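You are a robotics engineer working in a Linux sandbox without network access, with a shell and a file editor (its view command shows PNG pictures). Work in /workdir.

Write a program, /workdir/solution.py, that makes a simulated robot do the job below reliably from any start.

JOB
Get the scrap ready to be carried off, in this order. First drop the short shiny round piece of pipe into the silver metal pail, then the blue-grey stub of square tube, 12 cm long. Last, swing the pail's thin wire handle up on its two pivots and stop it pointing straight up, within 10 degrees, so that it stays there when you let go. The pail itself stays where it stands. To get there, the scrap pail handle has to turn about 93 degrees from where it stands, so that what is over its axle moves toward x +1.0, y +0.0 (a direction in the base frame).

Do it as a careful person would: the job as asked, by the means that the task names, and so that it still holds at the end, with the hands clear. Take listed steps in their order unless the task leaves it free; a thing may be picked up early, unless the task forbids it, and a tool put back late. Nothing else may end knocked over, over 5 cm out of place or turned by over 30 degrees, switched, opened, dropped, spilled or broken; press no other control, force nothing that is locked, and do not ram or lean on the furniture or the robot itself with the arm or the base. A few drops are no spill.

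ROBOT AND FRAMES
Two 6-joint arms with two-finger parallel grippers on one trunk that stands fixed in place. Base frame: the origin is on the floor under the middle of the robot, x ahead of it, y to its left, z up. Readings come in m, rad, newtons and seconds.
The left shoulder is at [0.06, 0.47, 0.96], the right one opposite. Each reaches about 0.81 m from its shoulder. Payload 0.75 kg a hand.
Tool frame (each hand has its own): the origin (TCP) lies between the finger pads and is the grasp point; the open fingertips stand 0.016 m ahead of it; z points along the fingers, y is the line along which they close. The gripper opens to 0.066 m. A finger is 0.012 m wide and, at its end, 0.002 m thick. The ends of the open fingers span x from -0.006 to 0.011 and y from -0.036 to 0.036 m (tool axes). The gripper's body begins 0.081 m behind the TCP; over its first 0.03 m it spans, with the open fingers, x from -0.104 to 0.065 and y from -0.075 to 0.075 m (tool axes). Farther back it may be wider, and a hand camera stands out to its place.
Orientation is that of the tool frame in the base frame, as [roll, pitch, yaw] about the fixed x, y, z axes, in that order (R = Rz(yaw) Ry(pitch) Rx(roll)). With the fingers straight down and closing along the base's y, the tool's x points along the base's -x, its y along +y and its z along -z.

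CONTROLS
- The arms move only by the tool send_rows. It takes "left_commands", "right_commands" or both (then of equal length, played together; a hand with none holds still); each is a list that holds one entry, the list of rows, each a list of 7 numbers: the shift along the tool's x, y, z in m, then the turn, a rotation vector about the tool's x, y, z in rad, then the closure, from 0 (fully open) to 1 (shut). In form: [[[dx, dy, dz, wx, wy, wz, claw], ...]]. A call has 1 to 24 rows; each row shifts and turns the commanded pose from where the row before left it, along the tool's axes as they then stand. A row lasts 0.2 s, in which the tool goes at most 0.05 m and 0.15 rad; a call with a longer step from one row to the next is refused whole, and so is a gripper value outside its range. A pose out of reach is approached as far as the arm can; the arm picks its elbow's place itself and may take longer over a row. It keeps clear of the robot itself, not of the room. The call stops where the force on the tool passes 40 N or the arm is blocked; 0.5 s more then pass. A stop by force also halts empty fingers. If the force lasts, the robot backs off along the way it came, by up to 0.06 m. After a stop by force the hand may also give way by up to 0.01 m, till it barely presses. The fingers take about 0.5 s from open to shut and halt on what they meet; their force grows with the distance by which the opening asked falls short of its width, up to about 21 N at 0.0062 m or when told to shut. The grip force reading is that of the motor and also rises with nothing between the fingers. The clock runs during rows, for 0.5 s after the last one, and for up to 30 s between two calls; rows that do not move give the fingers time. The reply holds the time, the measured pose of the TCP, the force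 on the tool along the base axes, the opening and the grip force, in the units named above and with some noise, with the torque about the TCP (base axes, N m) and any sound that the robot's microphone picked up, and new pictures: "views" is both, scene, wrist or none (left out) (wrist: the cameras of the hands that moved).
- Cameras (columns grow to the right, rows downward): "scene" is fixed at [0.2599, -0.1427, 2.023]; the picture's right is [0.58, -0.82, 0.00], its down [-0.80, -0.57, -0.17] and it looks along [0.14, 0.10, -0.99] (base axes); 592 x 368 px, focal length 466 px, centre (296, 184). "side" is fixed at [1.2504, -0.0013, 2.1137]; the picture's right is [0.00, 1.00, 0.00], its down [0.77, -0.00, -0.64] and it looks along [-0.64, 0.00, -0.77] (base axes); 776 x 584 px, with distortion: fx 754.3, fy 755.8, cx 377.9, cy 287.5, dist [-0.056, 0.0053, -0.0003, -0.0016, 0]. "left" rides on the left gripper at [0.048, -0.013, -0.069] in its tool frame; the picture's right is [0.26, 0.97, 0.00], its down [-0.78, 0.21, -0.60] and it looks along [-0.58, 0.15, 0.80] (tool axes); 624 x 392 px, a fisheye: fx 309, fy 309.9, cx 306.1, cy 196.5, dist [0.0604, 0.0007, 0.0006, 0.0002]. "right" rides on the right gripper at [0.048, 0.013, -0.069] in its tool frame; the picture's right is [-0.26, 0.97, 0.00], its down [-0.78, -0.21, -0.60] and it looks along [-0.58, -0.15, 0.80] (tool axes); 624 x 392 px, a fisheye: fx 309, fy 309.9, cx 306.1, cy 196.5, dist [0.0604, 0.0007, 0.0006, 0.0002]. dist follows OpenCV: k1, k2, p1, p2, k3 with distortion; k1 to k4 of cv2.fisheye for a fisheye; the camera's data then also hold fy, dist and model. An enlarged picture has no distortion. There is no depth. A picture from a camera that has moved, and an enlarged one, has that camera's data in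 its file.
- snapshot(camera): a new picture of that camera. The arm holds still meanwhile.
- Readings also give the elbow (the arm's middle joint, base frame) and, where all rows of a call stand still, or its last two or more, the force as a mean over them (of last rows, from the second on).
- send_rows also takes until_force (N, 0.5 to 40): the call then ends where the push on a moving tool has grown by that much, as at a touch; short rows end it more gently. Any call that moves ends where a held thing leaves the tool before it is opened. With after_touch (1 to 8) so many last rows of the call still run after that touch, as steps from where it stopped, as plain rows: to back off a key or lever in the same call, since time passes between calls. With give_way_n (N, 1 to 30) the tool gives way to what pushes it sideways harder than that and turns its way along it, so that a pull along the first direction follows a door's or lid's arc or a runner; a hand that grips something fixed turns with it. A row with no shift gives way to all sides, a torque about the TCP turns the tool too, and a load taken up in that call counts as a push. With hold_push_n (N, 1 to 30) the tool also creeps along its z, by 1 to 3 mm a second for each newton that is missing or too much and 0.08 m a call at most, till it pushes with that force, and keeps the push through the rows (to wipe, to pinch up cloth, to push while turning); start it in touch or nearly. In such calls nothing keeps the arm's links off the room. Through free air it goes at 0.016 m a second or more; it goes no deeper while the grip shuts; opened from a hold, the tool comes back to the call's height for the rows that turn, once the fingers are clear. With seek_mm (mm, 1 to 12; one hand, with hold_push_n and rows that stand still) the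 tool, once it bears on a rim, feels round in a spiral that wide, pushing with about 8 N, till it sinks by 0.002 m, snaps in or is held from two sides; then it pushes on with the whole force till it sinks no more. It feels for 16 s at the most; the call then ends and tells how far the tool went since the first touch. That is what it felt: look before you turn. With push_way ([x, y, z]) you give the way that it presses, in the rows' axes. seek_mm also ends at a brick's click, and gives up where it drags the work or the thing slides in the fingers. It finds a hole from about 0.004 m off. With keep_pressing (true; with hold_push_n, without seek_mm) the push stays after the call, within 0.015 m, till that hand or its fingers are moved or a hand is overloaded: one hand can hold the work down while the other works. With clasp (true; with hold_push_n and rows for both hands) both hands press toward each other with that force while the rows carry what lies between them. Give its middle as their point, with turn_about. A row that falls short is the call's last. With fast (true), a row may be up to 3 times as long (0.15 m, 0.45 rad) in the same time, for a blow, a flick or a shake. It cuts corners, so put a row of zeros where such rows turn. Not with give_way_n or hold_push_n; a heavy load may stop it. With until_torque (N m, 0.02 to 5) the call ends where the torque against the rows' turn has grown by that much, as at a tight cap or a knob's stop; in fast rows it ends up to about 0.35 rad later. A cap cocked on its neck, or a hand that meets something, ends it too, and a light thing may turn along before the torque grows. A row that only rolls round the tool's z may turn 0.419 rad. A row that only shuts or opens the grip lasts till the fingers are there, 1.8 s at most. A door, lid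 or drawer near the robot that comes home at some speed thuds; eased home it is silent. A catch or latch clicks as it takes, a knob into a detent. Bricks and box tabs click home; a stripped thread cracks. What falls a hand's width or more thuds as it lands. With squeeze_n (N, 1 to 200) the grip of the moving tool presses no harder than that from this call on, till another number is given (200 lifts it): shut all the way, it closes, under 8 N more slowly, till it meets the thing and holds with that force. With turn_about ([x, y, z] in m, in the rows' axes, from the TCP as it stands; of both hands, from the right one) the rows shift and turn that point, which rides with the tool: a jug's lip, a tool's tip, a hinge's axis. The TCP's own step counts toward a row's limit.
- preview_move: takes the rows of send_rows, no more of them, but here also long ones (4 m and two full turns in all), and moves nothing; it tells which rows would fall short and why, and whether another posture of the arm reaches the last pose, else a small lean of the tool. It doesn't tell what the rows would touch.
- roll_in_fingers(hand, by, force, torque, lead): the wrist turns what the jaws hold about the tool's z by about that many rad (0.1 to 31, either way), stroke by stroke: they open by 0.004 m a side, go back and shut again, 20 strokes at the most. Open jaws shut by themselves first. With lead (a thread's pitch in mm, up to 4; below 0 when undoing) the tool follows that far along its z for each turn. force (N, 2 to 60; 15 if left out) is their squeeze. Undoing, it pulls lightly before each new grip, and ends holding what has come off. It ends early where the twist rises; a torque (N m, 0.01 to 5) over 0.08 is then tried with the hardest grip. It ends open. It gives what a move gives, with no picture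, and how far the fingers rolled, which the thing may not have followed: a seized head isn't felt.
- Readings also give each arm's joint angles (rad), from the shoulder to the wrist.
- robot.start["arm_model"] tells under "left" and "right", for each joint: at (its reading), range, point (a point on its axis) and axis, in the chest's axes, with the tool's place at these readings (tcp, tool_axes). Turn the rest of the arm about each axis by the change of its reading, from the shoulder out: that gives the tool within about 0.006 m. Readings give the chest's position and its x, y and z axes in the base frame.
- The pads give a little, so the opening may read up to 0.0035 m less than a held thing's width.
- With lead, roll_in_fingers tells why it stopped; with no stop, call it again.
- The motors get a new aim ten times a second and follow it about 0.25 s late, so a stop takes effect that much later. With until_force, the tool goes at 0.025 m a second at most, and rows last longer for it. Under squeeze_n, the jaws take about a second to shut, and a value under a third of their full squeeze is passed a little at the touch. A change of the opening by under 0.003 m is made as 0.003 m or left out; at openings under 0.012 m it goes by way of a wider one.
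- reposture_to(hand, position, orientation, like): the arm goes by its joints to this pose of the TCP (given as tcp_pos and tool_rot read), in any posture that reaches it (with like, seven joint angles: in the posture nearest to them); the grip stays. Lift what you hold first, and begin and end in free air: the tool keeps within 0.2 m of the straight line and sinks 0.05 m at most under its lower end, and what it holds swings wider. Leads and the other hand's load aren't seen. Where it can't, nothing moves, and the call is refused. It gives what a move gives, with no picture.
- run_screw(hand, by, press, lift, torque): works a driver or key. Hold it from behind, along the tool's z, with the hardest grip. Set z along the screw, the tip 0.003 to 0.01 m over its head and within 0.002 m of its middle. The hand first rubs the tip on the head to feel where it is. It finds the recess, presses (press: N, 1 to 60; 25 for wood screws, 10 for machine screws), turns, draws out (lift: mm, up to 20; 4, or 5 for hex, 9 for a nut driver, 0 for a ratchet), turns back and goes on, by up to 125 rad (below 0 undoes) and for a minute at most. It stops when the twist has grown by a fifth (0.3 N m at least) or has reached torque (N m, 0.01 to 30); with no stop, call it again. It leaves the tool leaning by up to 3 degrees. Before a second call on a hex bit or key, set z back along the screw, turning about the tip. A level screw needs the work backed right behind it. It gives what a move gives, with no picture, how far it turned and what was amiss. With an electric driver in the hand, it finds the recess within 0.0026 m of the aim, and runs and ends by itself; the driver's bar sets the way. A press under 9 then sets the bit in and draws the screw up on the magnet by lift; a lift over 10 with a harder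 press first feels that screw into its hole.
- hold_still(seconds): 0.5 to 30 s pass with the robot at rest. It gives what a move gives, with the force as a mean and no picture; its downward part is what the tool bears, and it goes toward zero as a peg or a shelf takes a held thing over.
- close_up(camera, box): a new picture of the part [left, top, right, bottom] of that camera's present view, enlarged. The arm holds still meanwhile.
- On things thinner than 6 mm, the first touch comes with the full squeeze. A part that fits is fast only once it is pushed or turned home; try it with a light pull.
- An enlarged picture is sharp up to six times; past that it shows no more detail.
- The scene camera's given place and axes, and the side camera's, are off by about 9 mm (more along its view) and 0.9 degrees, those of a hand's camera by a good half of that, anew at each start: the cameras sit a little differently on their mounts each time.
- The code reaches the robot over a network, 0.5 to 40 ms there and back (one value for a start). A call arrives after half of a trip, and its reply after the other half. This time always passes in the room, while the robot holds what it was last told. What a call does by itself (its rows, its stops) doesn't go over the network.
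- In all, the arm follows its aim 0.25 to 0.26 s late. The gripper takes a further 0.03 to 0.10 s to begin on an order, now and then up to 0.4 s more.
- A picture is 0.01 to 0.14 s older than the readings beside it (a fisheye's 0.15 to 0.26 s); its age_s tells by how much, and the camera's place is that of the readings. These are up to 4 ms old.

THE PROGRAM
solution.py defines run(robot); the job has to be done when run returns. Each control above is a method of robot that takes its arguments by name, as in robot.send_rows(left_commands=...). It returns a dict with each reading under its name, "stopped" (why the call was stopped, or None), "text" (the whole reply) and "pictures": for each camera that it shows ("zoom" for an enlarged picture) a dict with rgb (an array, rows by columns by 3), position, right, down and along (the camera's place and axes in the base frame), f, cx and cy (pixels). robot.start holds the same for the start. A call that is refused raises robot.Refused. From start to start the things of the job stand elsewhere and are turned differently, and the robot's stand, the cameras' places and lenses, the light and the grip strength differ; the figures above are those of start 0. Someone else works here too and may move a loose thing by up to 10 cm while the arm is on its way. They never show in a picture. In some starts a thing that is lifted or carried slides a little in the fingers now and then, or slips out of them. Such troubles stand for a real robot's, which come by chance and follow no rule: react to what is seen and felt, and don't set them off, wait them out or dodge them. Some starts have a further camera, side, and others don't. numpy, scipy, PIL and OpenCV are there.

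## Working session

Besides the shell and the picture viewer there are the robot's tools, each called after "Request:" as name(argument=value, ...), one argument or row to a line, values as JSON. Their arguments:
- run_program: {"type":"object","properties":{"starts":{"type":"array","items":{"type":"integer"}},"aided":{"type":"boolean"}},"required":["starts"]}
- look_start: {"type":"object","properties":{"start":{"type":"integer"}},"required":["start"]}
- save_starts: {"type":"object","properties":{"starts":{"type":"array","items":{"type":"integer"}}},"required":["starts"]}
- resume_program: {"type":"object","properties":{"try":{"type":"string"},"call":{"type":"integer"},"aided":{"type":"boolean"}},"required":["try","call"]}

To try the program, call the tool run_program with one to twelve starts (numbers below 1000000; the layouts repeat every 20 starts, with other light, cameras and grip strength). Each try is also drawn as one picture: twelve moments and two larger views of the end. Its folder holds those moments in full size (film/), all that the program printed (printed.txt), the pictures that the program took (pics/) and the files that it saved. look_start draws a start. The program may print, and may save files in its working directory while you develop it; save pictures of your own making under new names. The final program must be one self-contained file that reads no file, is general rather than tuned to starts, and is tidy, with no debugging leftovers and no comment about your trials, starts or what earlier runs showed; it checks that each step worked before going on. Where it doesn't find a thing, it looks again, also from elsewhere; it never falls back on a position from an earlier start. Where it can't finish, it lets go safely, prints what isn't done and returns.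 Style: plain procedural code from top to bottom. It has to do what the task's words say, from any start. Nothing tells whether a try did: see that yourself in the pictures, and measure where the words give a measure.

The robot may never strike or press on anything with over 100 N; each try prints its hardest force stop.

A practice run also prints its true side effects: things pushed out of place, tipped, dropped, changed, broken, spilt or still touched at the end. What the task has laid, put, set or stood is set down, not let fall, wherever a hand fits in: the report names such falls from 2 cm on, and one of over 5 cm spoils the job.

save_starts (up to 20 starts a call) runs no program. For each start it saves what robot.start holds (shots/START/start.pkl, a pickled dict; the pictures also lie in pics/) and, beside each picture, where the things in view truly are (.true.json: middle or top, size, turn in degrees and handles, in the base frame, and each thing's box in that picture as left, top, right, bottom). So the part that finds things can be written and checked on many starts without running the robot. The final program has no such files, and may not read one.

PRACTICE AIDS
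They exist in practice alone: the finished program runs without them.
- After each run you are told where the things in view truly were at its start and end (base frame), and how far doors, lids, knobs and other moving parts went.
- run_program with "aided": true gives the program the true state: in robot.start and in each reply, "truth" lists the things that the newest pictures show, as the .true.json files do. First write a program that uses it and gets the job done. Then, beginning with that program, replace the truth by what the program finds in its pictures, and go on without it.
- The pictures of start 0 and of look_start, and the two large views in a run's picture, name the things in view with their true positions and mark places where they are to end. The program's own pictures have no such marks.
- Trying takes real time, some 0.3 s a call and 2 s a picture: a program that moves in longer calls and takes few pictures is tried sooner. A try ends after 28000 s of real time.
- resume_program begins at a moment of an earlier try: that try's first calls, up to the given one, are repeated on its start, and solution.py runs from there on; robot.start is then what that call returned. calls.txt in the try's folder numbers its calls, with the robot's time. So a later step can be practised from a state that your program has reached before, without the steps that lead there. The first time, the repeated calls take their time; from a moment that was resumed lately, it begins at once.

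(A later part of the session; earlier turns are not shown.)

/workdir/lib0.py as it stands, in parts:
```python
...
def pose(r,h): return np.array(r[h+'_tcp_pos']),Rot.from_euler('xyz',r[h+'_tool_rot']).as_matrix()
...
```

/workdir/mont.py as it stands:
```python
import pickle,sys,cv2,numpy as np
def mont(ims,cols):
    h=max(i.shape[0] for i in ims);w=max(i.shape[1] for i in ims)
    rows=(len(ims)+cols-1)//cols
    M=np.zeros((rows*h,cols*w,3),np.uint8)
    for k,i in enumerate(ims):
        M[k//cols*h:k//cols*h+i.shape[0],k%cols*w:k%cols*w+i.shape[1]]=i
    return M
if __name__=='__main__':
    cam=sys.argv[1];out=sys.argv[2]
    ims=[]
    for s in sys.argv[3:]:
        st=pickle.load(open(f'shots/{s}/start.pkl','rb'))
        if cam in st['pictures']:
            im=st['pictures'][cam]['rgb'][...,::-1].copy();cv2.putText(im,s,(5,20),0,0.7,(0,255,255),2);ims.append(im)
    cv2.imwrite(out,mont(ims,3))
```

View /workdir/v/a.png

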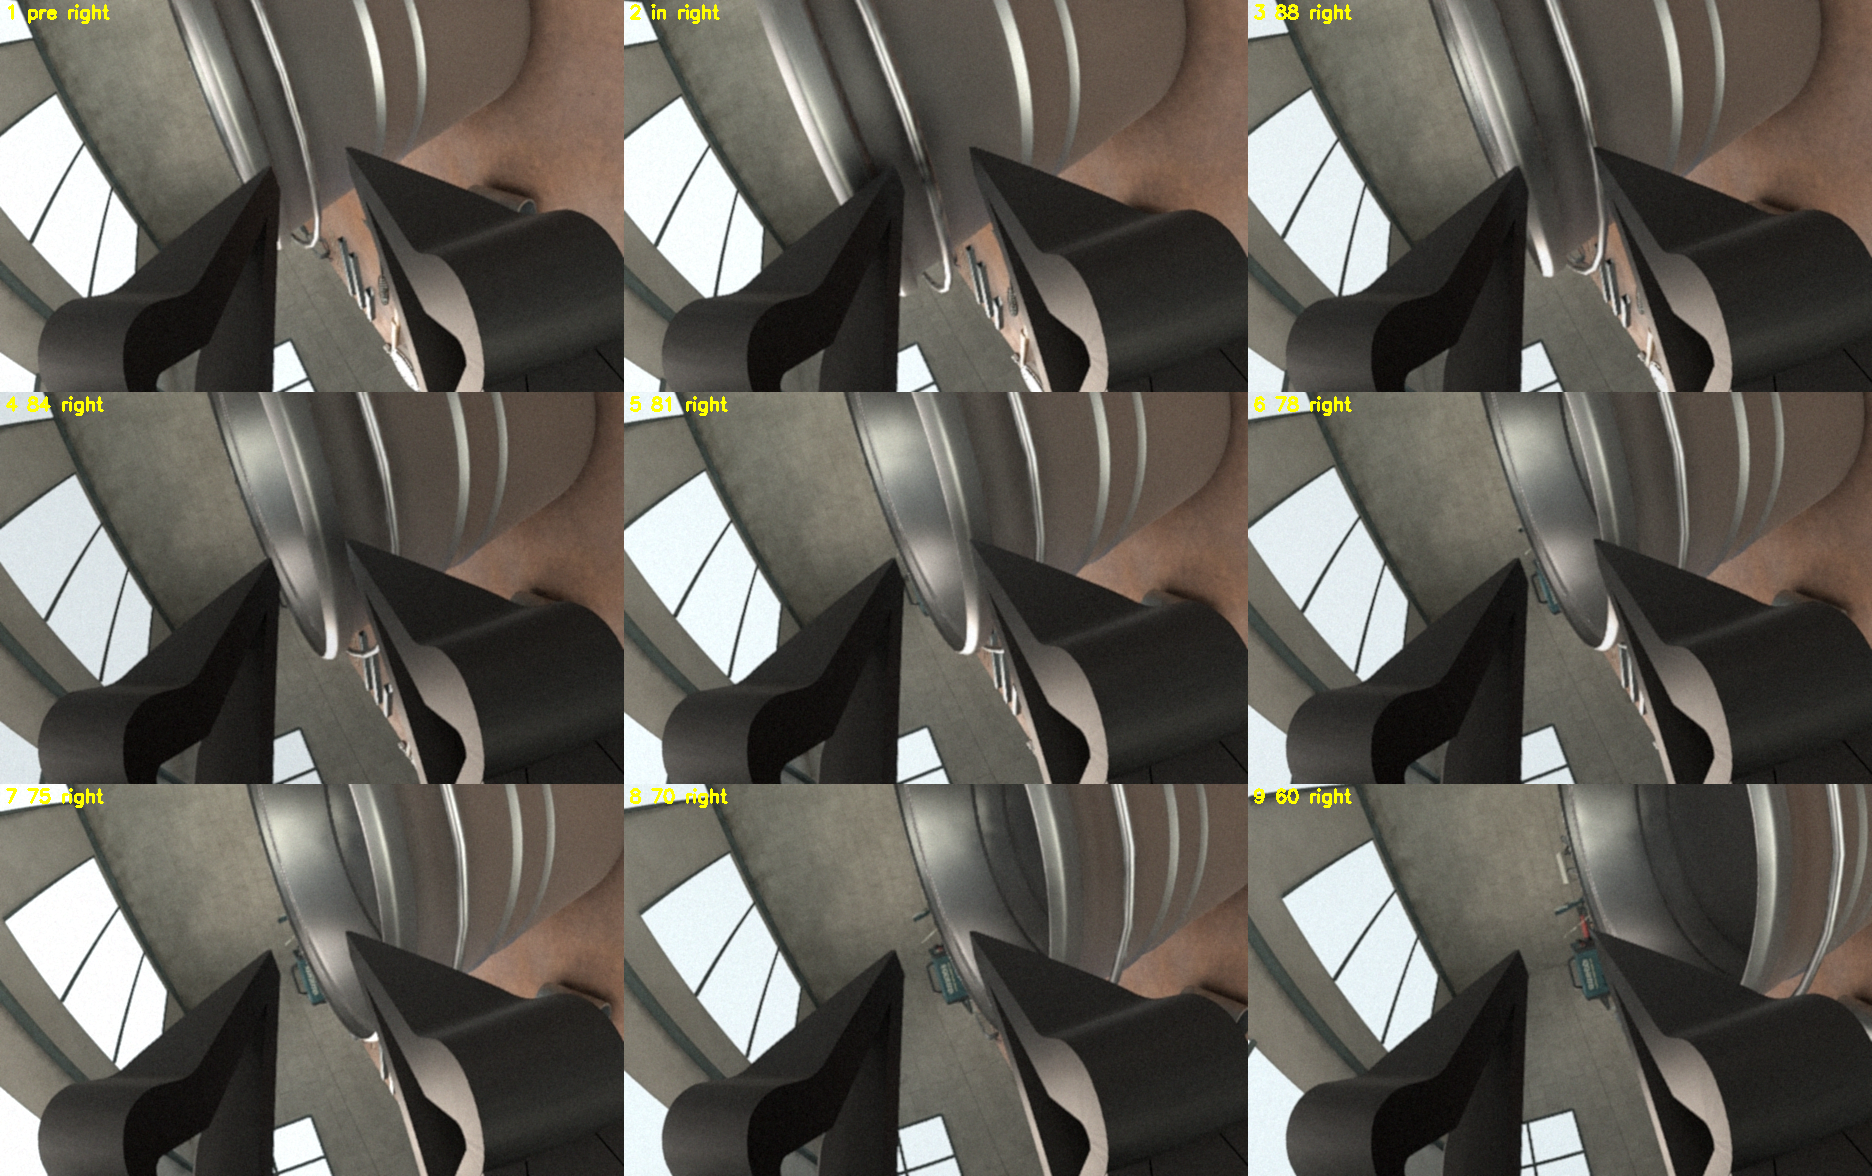

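View /workdir/v/m0.png

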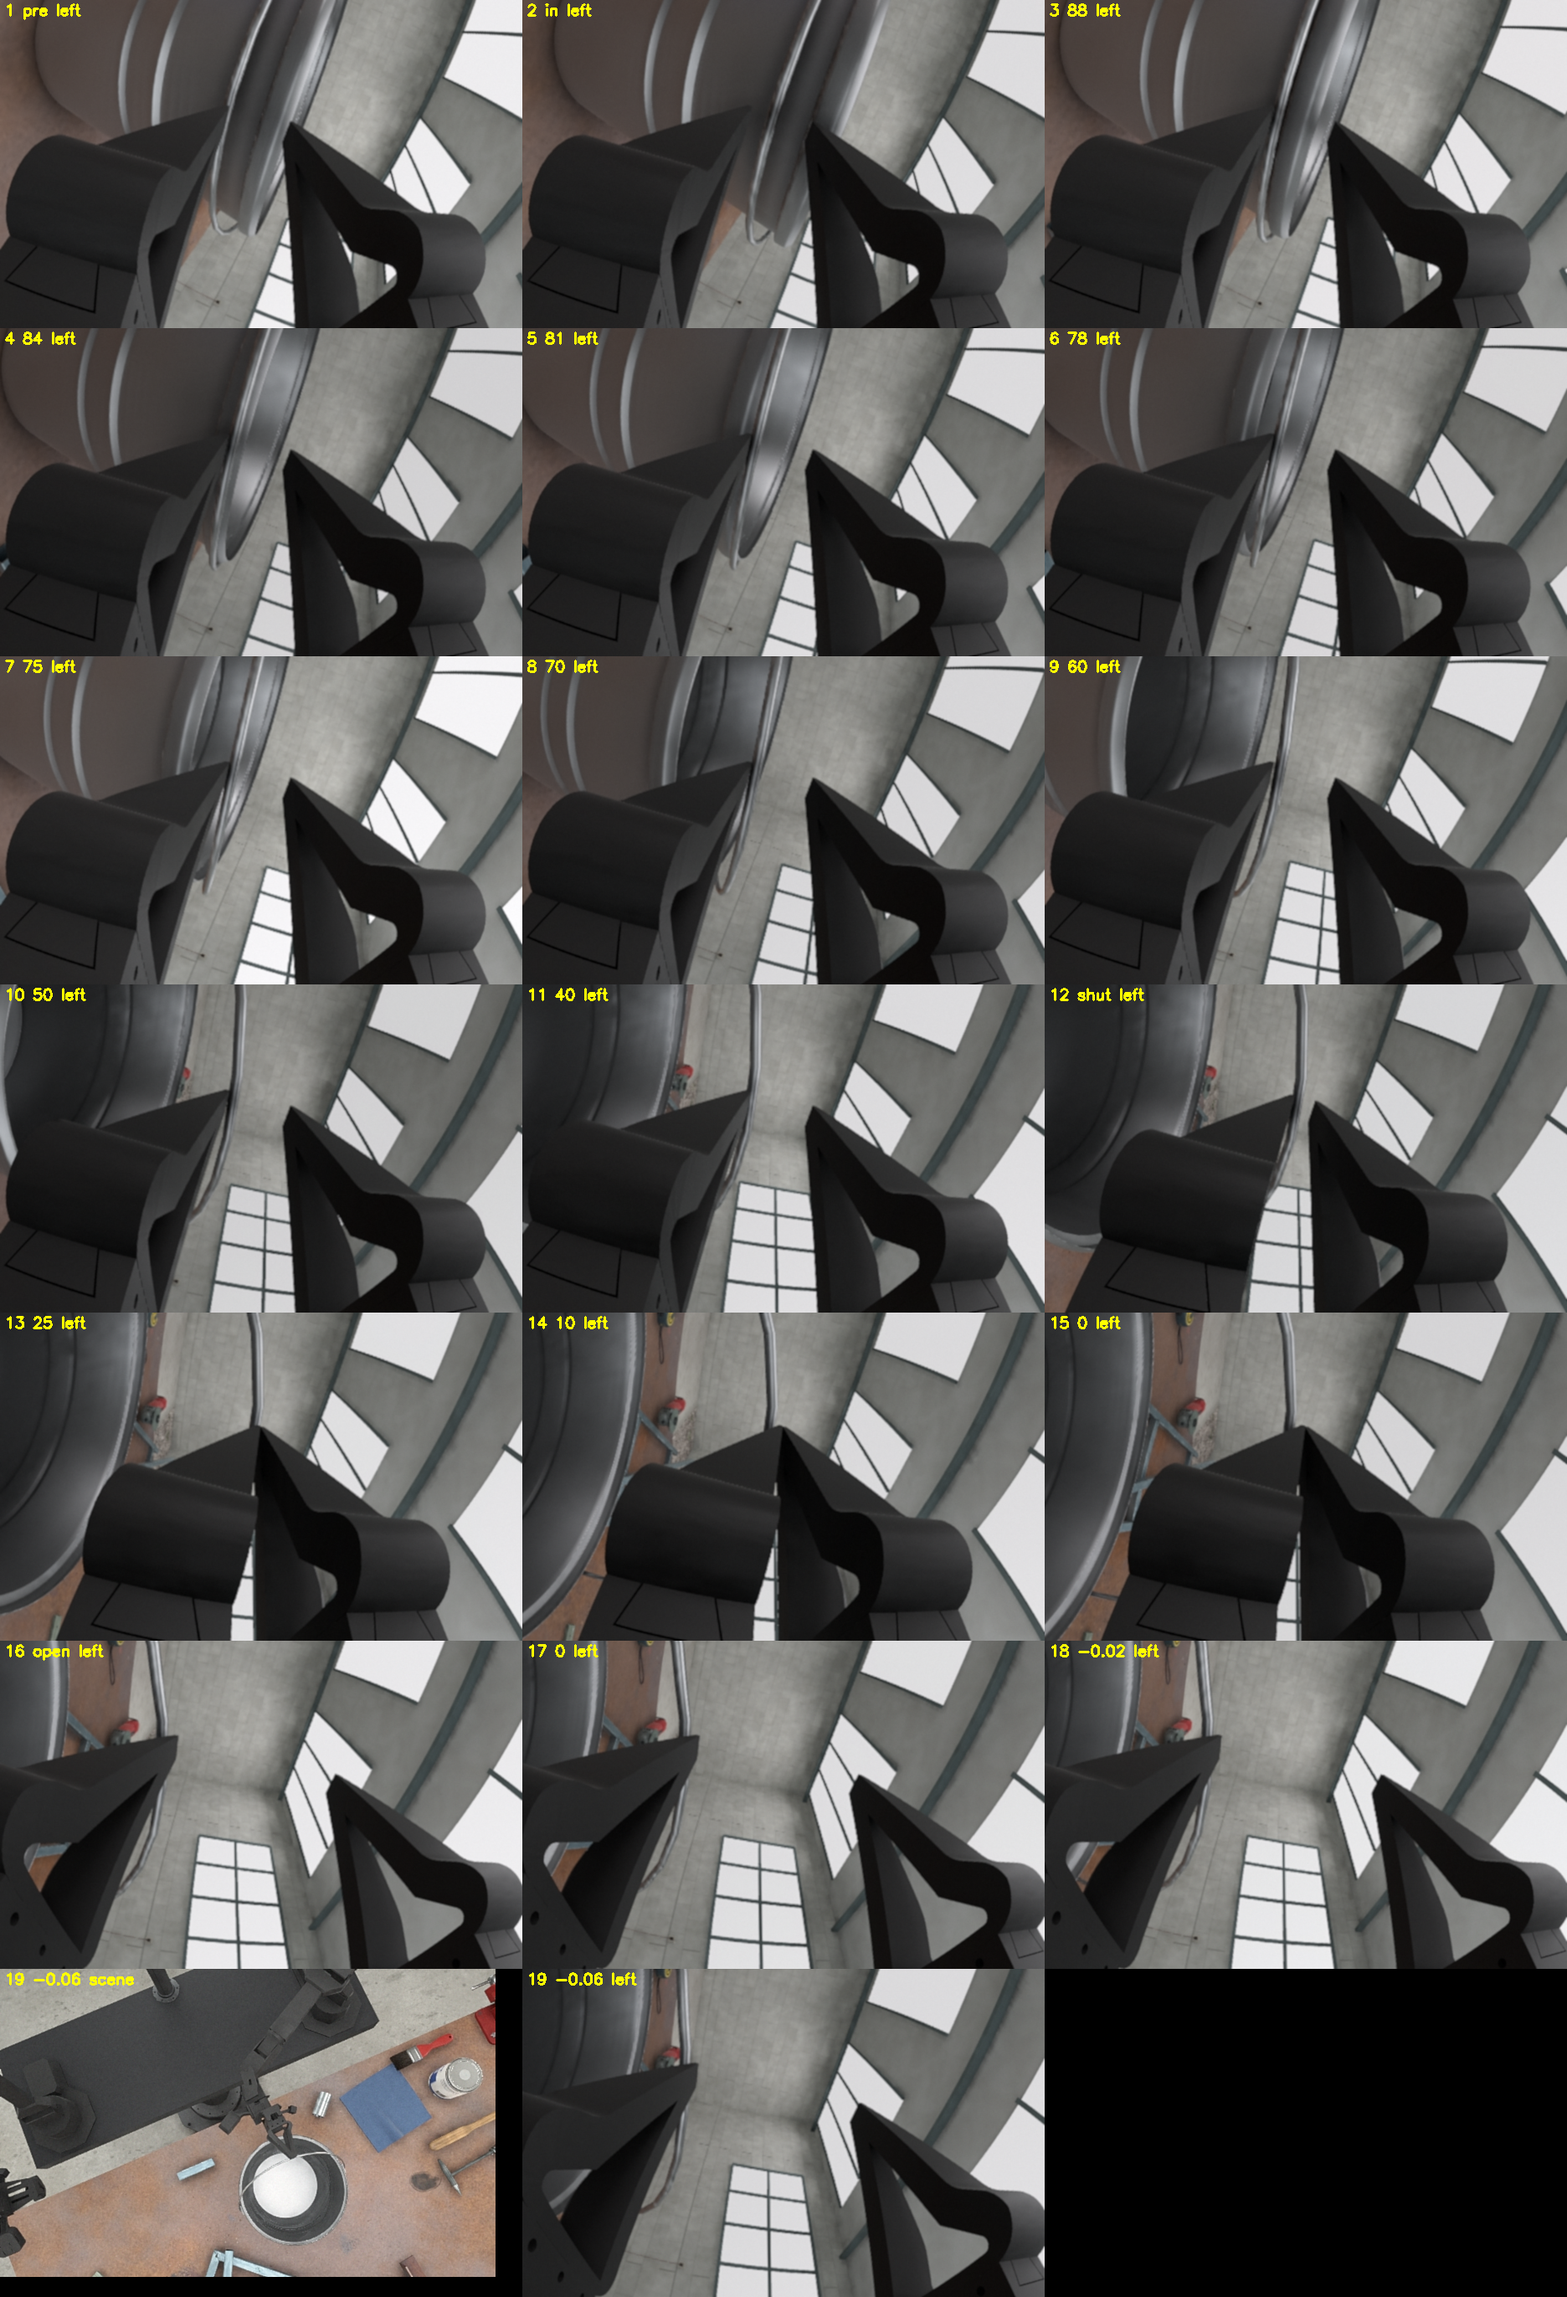

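Request:
save_starts(
  starts=[20,21,22,23,24,25,26,27,28,29,30,31,32,33,34,35,36,37,38,39],
)

```text
shots/20: start.pkl, pics/000_scene.true.json, pics/000_right.true.json, pics/000_left.true.json, pics/000_side.true.json
shots/21: start.pkl, pics/000_scene.true.json, pics/000_right.true.json, pics/000_left.true.json, pics/000_side.true.json
shots/22: start.pkl, pics/000_scene.true.json, pics/000_right.true.json, pics/000_left.true.json, pics/000_side.true.json
shots/23: start.pkl, pics/000_scene.true.json, pics/000_right.true.json, pics/000_left.true.json, pics/000_side.true.json
shots/24: start.pkl, pics/000_scene.true.json, pics/000_right.true.json, pics/000_left.true.json, pics/000_side.true.json
shots/25: start.pkl, pics/000_scene.true.json, pics/000_right.true.json, pics/000_left.true.json, pics/000_side.true.json
shots/26: start.pkl, pics/000_scene.true.json, pics/000_right.true.json, pics/000_left.true.json, pics/000_side.true.json
shots/27: start.pkl, pics/000_scene.true.json, pics/000_right.true.json, pics/000_left.true.json, pics/000_side.true.json
shots/28: start.pkl, pics/000_scene.true.json, pics/000_right.true.json, pics/000_left.true.json, pics/000_side.true.json
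shots/29: start.pkl, pics/000_scene.true.json, pics/000_right.true.json, pics/000_left.true.json, pics/000_side.true.json
shots/30: start.pkl, pics/000_scene.true.json, pics/000_right.true.json, pics/000_left.true.json, pics/000_side.true.json
shots/31: start.pkl, pics/000_scene.true.json, pics/000_right.true.json, pics/000_left.true.json, pics/000_side.true.json
shots/32: start.pkl, pics/000_scene.true.json, pics/000_right.true.json, pics/000_left.true.json, pics/000_side.true.json
shots/33: start.pkl, pics/000_scene.true.json, pics/000_right.true.json, pics/000_left.true.json, pics/000_side.true.json
shots/34: start.pkl, pics/000_scene.true.json, pics/000_right.true.json, pics/000_left.true.json, pics/000_side.true.json
shots/35: start.pkl, pics/000_scene.true.json, pics/000_right.true.json, pics/000_left.true.json, pics/000_side.true.json
shots/36: start.pkl, pics/000_scene.true.json, pics/000_right.true.json, pics/000_left.true.json, pics/000_side.true.json
shots/37: start.pkl, pics/000_scene.true.json, pics/000_right.true.json, pics/000_left.true.json, pics/000_side.true.json
shots/38: start.pkl, pics/000_scene.true.json, pics/000_right.true.json, pics/000_left.true.json, pics/000_side.true.json
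shots/39: start.pkl, pics/000_scene.true.json, pics/000_right.true.json, pics/000_left.true.json, pics/000_side.true.json
```

```bash
cd /workdir; python3 - <<'E'
from lib0 import *
for s in range(40):
    st=pickle.load(open(f'shots/{s}/start.pkl','rb'))
    out=[s,list(st['pictures'])[3:]]
    for h in('left','right'):
        c=st['pictures'][h];p,R=pose(st,h)
        out+=[h,(R.T@(c['position']-p)).round(3),(R.T@c['along']).round(2),(R.T@c['right']).round(2),c['f'],c['rgb'].shape[:2],c.get('model')]
    c=st['pictures']['scene']
    print(*out,c['position'].round(2),c['f'],c.get('model'))
E
python3 mont.py left v/a.png $(seq 0 11); python3 mont.py scene v/b.png $(seq 20 34)
```

```text
0 ['side'] left [ 0.049 -0.013 -0.07 ] [-0.58  0.15  0.8 ] [0.26 0.97 0.  ] 309.0 (392, 624) fisheye right [ 0.048  0.013 -0.069] [-0.58 -0.15  0.8 ] [-0.26  0.97 -0.  ] 309.0 (392, 624) fisheye [ 0.26 -0.14  2.02] 466.4 None
1 ['side'] left [ 0.049 -0.013 -0.07 ] [-0.58  0.15  0.8 ] [0.26 0.97 0.  ] 309.0 (392, 624) fisheye right [ 0.047  0.014 -0.069] [-0.57 -0.15  0.8 ] [-0.26  0.97  0.  ] 309.0 (392, 624) fisheye [ 0.1  -0.16  1.99] 417.0 None
2 ['side'] left [ 0.047 -0.013 -0.07 ] [-0.58  0.15  0.8 ] [ 0.26  0.97 -0.  ] 309.0 (392, 624) fisheye right [ 0.046  0.012 -0.065] [-0.58 -0.15  0.8 ] [-0.26  0.97  0.  ] 309.0 (392, 624) fisheye [0.46 0.03 2.04] 449.9 None
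3 ['side'] left [ 0.048 -0.012 -0.07 ] [-0.58  0.15  0.8 ] [ 0.26  0.97 -0.  ] 309.0 (392, 624) fisheye right [ 0.049  0.012 -0.067] [-0.58 -0.15  0.8 ] [-0.26  0.97 -0.  ] 309.0 (392, 624) fisheye [0.09 0.03 1.99] 438.1 None
4 ['side'] left [ 0.049 -0.013 -0.07 ] [-0.58  0.15  0.8 ] [0.25 0.97 0.  ] 309.0 (392, 624) fisheye right [ 0.047  0.014 -0.069] [-0.58 -0.15  0.8 ] [-0.26  0.97  0.  ] 309.0 (392, 624) fisheye [ 0.21 -0.32  1.96] 464.6 None
5 ['side'] left [ 0.047 -0.013 -0.07 ] [-0.58  0.15  0.8 ] [0.26 0.97 0.  ] 309.0 (392, 624) fisheye right [ 0.049  0.013 -0.069] [-0.58 -0.15  0.8 ] [-0.26  0.97  0.  ] 309.0 (392, 624) fisheye [ 0.48 -0.22  2.  ] 505.5 None
6 ['side'] left [ 0.047 -0.013 -0.07 ] [-0.58  0.15  0.8 ] [0.26 0.97 0.  ] 309.0 (392, 624) fisheye right [ 0.048  0.013 -0.068] [-0.57 -0.15  0.8 ] [-0.26  0.97  0.  ] 309.0 (392, 624) fisheye [-0.03 -0.08  2.33] 505.5 None
7 ['side'] left [ 0.047 -0.013 -0.07 ] [-0.58  0.15  0.8 ] [0.26 0.97 0.  ] 309.0 (392, 624) fisheye right [ 0.049  0.012 -0.069] [-0.58 -0.15  0.8 ] [-0.26  0.97 -0.  ] 309.0 (392, 624) fisheye [ 0.34 -0.1   2.04] 505.5 None
8 ['side'] left [ 0.047 -0.013 -0.069] [-0.58  0.16  0.8 ] [ 0.26  0.97 -0.  ] 309.0 (392, 624) fisheye right [ 0.049  0.012 -0.068] [-0.58 -0.15  0.8 ] [-0.25  0.97 -0.  ] 309.0 (392, 624) fisheye [0.37 0.14 2.02] 505.5 None
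9 ['side'] left [ 0.048 -0.012 -0.07 ] [-0.57  0.15  0.8 ] [0.26 0.97 0.  ] 309.0 (392, 624) fisheye right [ 0.047  0.013 -0.069] [-0.57 -0.15  0.8 ] [-0.25  0.97  0.  ] 309.0 (392, 624) fisheye [0.64 0.13 2.  ] 478.2 None
10 ['side'] left [ 0.047 -0.013 -0.07 ] [-0.58  0.15  0.8 ] [0.26 0.97 0.  ] 309.0 (392, 624) fisheye right [ 0.048  0.012 -0.069] [-0.58 -0.15  0.8 ] [-0.26  0.97  0.  ] 309.0 (392, 624) fisheye [0.7  0.03 1.96] 458.0 None
11 ['side'] left [ 0.047 -0.013 -0.07 ] [-0.58  0.15  0.8 ] [ 0.26  0.97 -0.  ] 309.0 (392, 624) fisheye right [ 0.048  0.012 -0.069] [-0.58 -0.15  0.8 ] [-0.26  0.97 -0.  ] 309.0 (392, 624) fisheye [ 0.16 -0.15  2.  ] 443.4 None
12 ['side'] left [ 0.048 -0.012 -0.07 ] [-0.58  0.15  0.8 ] [0.26 0.97 0.  ] 309.0 (392, 624) fisheye right [ 0.047  0.013 -0.069] [-0.58 -0.15  0.8 ] [-0.26  0.97  0.  ] 309.0 (392, 624) fisheye [0.26 0.   2.03] 490.0 None
13 ['side'] left [ 0.048 -0.013 -0.07 ] [-0.58  0.15  0.8 ] [0.26 0.97 0.  ] 309.0 (392, 624) fisheye right [ 0.049  0.013 -0.069] [-0.58 -0.15  0.8 ] [-0.26  0.97 -0.  ] 309.0 (392, 624) fisheye [0.54 0.04 2.04] 505.5 None
14 ['side'] left [ 0.048 -0.013 -0.07 ] [-0.58  0.15  0.8 ] [ 0.26  0.97 -0.  ] 309.0 (392, 624) fisheye right [ 0.048  0.014 -0.068] [-0.58 -0.15  0.8 ] [-0.26  0.97 -0.  ] 309.0 (392, 624) fisheye [0.37 0.32 1.99] 505.5 None
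15 ['side'] left [ 0.048 -0.013 -0.07 ] [-0.58  0.15  0.8 ] [ 0.26  0.97 -0.  ] 309.0 (392, 624) fisheye right [ 0.049  0.012 -0.069] [-0.58 -0.15  0.8 ] [-0.26  0.97 -0.  ] 309.0 (392, 624) fisheye [0.31 0.08 2.03] 502.6 None
16 ['side'] left [ 0.047 -0.013 -0.07 ] [-0.58  0.15  0.8 ] [0.26 0.97 0.  ] 309.0 (392, 624) fisheye right [ 0.049  0.012 -0.069] [-0.58 -0.15  0.8 ] [-0.25  0.97  0.  ] 309.0 (392, 624) fisheye [ 0.27 -0.05  2.03] 485.9 None
17 ['side'] left [ 0.048 -0.013 -0.07 ] [-0.58  0.15  0.8 ] [ 0.26  0.97 -0.  ] 309.0 (392, 624) fisheye right [ 0.049  0.013 -0.069] [-0.58 -0.15  0.8 ] [-0.26  0.97  0.  ] 309.0 (392, 624) fisheye [ 0.62 -0.01  2.01] 463.9 None
18 ['side'] left [ 0.047 -0.012 -0.07 ] [-0.58  0.15  0.8 ] [0.25 0.97 0.  ] 309.0 (392, 624) fisheye right [ 0.048  0.011 -0.068] [-0.58 -0.15  0.8 ] [-0.26  0.97  0.  ] 309.0 (392, 624) fisheye [0.02 0.02 1.97] 442.1 None
19 ['side'] left [ 0.048 -0.012 -0.07 ] [-0.58  0.15  0.8 ] [0.26 0.97 0.  ] 309.0 (392, 624) fisheye right [ 0.047  0.013 -0.069] [-0.58 -0.15  0.8 ] [-0.26  0.97  0.  ] 309.0 (392, 624) fisheye [0.4  0.06 2.03] 505.5 None
20 ['side'] left [ 0.048 -0.013 -0.07 ] [-0.58  0.15  0.8 ] [0.26 0.97 0.  ] 309.0 (392, 624) fisheye right [ 0.049  0.013 -0.069] [-0.58 -0.15  0.8 ] [-0.26  0.97  0.  ] 309.0 (392, 624) fisheye [0.58 0.11 2.04] 505.5 None
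21 ['side'] left [ 0.048 -0.012 -0.07 ] [-0.58  0.15  0.8 ] [0.26 0.97 0.  ] 309.0 (392, 624) fisheye right [ 0.047  0.013 -0.069] [-0.58 -0.15  0.8 ] [-0.26  0.97 -0.  ] 309.0 (392, 624) fisheye [ 0.02 -0.06  1.98] 432.5 None
22 ['side'] left [ 0.048 -0.012 -0.07 ] [-0.58  0.15  0.8 ] [ 0.26  0.97 -0.  ] 309.0 (392, 624) fisheye right [ 0.047  0.012 -0.069] [-0.58 -0.15  0.8 ] [-0.26  0.97  0.  ] 309.0 (392, 624) fisheye [ 0.66 -0.18  1.98] 469.6 None
23 ['side'] left [ 0.048 -0.013 -0.07 ] [-0.58  0.15  0.8 ] [ 0.26  0.97 -0.  ] 309.0 (392, 624) fisheye right [ 0.047  0.012 -0.069] [-0.58 -0.15  0.8 ] [-0.25  0.97 -0.  ] 309.0 (392, 624) fisheye [0.64 0.1  2.  ] 470.4 None
24 ['side'] left [ 0.047 -0.013 -0.07 ] [-0.58  0.15  0.8 ] [0.26 0.97 0.  ] 309.0 (392, 624) fisheye right [ 0.049  0.012 -0.069] [-0.58 -0.15  0.8 ] [-0.26  0.97  0.  ] 309.0 (392, 624) fisheye [ 0.73 -0.02  1.98] 468.2 None
25 ['side'] left [ 0.048 -0.013 -0.07 ] [-0.58  0.15  0.8 ] [ 0.26  0.97 -0.  ] 309.0 (392, 624) fisheye right [ 0.048  0.014 -0.069] [-0.58 -0.15  0.8 ] [-0.26  0.97 -0.  ] 309.0 (392, 624) fisheye [0.27 0.11 2.03] 505.5 None
26 ['side'] left [ 0.049 -0.013 -0.07 ] [-0.58  0.15  0.8 ] [0.25 0.97 0.  ] 309.0 (392, 624) fisheye right [ 0.047  0.014 -0.069] [-0.58 -0.15  0.8 ] [-0.26  0.97  0.  ] 309.0 (392, 624) fisheye [ 0.19 -0.22  2.  ] 501.7 None
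27 ['side'] left [ 0.048 -0.013 -0.07 ] [-0.58  0.15  0.8 ] [0.26 0.97 0.  ] 309.0 (392, 624) fisheye right [ 0.047  0.014 -0.069] [-0.58 -0.15  0.8 ] [-0.26  0.97 -0.  ] 309.0 (392, 624) fisheye [ 0.49 -0.06  2.05] 505.5 None
28 ['side'] left [ 0.048 -0.013 -0.069] [-0.58  0.16  0.8 ] [ 0.26  0.97 -0.  ] 309.0 (392, 624) fisheye right [ 0.049  0.013 -0.069] [-0.58 -0.15  0.8 ] [-0.26  0.97 -0.  ] 309.0 (392, 624) fisheye [-0.02  0.03  1.96] 441.7 None
29 ['side'] left [ 0.047 -0.013 -0.07 ] [-0.58  0.15  0.8 ] [0.25 0.97 0.  ] 309.0 (392, 624) fisheye right [ 0.048  0.012 -0.069] [-0.58 -0.15  0.8 ] [-0.26  0.97 -0.  ] 309.0 (392, 624) fisheye [ 0.63 -0.06  2.01] 460.9 None
30 ['side'] left [ 0.046 -0.012 -0.068] [-0.58  0.15  0.8 ] [ 0.26  0.97 -0.  ] 309.0 (392, 624) fisheye right [ 0.048  0.012 -0.069] [-0.58 -0.15  0.8 ] [-0.26  0.97 -0.  ] 309.0 (392, 624) fisheye [0.22 0.16 1.99] 505.5 None
31 ['side'] left [ 0.048 -0.012 -0.07 ] [-0.58  0.15  0.8 ] [0.26 0.97 0.  ] 309.0 (392, 624) fisheye right [ 0.047  0.012 -0.069] [-0.58 -0.15  0.8 ] [-0.25  0.97  0.  ] 309.0 (392, 624) fisheye [0.46 0.12 2.03] 505.5 None
32 ['side'] left [ 0.048 -0.012 -0.07 ] [-0.58  0.15  0.8 ] [ 0.26  0.97 -0.  ] 309.0 (392, 624) fisheye right [ 0.047  0.012 -0.069] [-0.58 -0.15  0.8 ] [-0.26  0.97 -0.  ] 309.0 (392, 624) fisheye [-0.02 -0.04  2.33] 505.5 None
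33 ['side'] left [ 0.047 -0.013 -0.07 ] [-0.58  0.15  0.8 ] [0.26 0.97 0.  ] 309.0 (392, 624) fisheye right [ 0.049  0.012 -0.069] [-0.58 -0.15  0.8 ] [-0.26  0.97  0.  ] 309.0 (392, 624) fisheye [0.74 0.04 1.99] 471.0 None
34 ['side'] left [ 0.048 -0.013 -0.07 ] [-0.58  0.15  0.8 ] [ 0.25  0.97 -0.  ] 309.0 (392, 624) fisheye right [ 0.048  0.014 -0.069] [-0.58 -0.15  0.8 ] [-0.26  0.97  0.  ] 309.0 (392, 624) fisheye [0.53 0.19 2.03] 505.5 None
35 ['side'] left [ 0.047 -0.013 -0.07 ] [-0.58  0.15  0.8 ] [0.26 0.97 0.  ] 309.0 (392, 624) fisheye right [ 0.049  0.011 -0.068] [-0.58 -0.15  0.8 ] [-0.26  0.97  0.  ] 309.0 (392, 624) fisheye [ 0.45 -0.    2.03] 468.7 None
36 ['side'] left [ 0.047 -0.012 -0.07 ] [-0.58  0.15  0.8 ] [0.26 0.97 0.  ] 309.0 (392, 624) fisheye right [ 0.048  0.012 -0.069] [-0.58 -0.15  0.8 ] [-0.25  0.97  0.  ] 309.0 (392, 624) fisheye [0.31 0.04 2.04] 505.5 None
37 ['side'] left [ 0.048 -0.012 -0.07 ] [-0.58  0.15  0.8 ] [0.26 0.97 0.  ] 309.0 (392, 624) fisheye right [ 0.047  0.012 -0.069] [-0.58 -0.15  0.8 ] [-0.25  0.97  0.  ] 309.0 (392, 624) fisheye [ 0.22 -0.16  2.01] 452.6 None
38 ['side'] left [ 0.048 -0.012 -0.07 ] [-0.58  0.15  0.8 ] [0.26 0.97 0.  ] 309.0 (392, 624) fisheye right [ 0.047  0.012 -0.069] [-0.58 -0.15  0.8 ] [-0.25  0.97  0.  ] 309.0 (392, 624) fisheye [ 0.03 -0.04  1.98] 443.9 None
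39 ['side'] left [ 0.048 -0.013 -0.07 ] [-0.58  0.15  0.8 ] [ 0.26  0.97 -0.  ] 309.0 (392, 624) fisheye right [ 0.047  0.013 -0.069] [-0.58 -0.15  0.8 ] [-0.26  0.97 -0.  ] 309.0 (392, 624) fisheye [0.11 0.01 2.  ] 433.0 None
```

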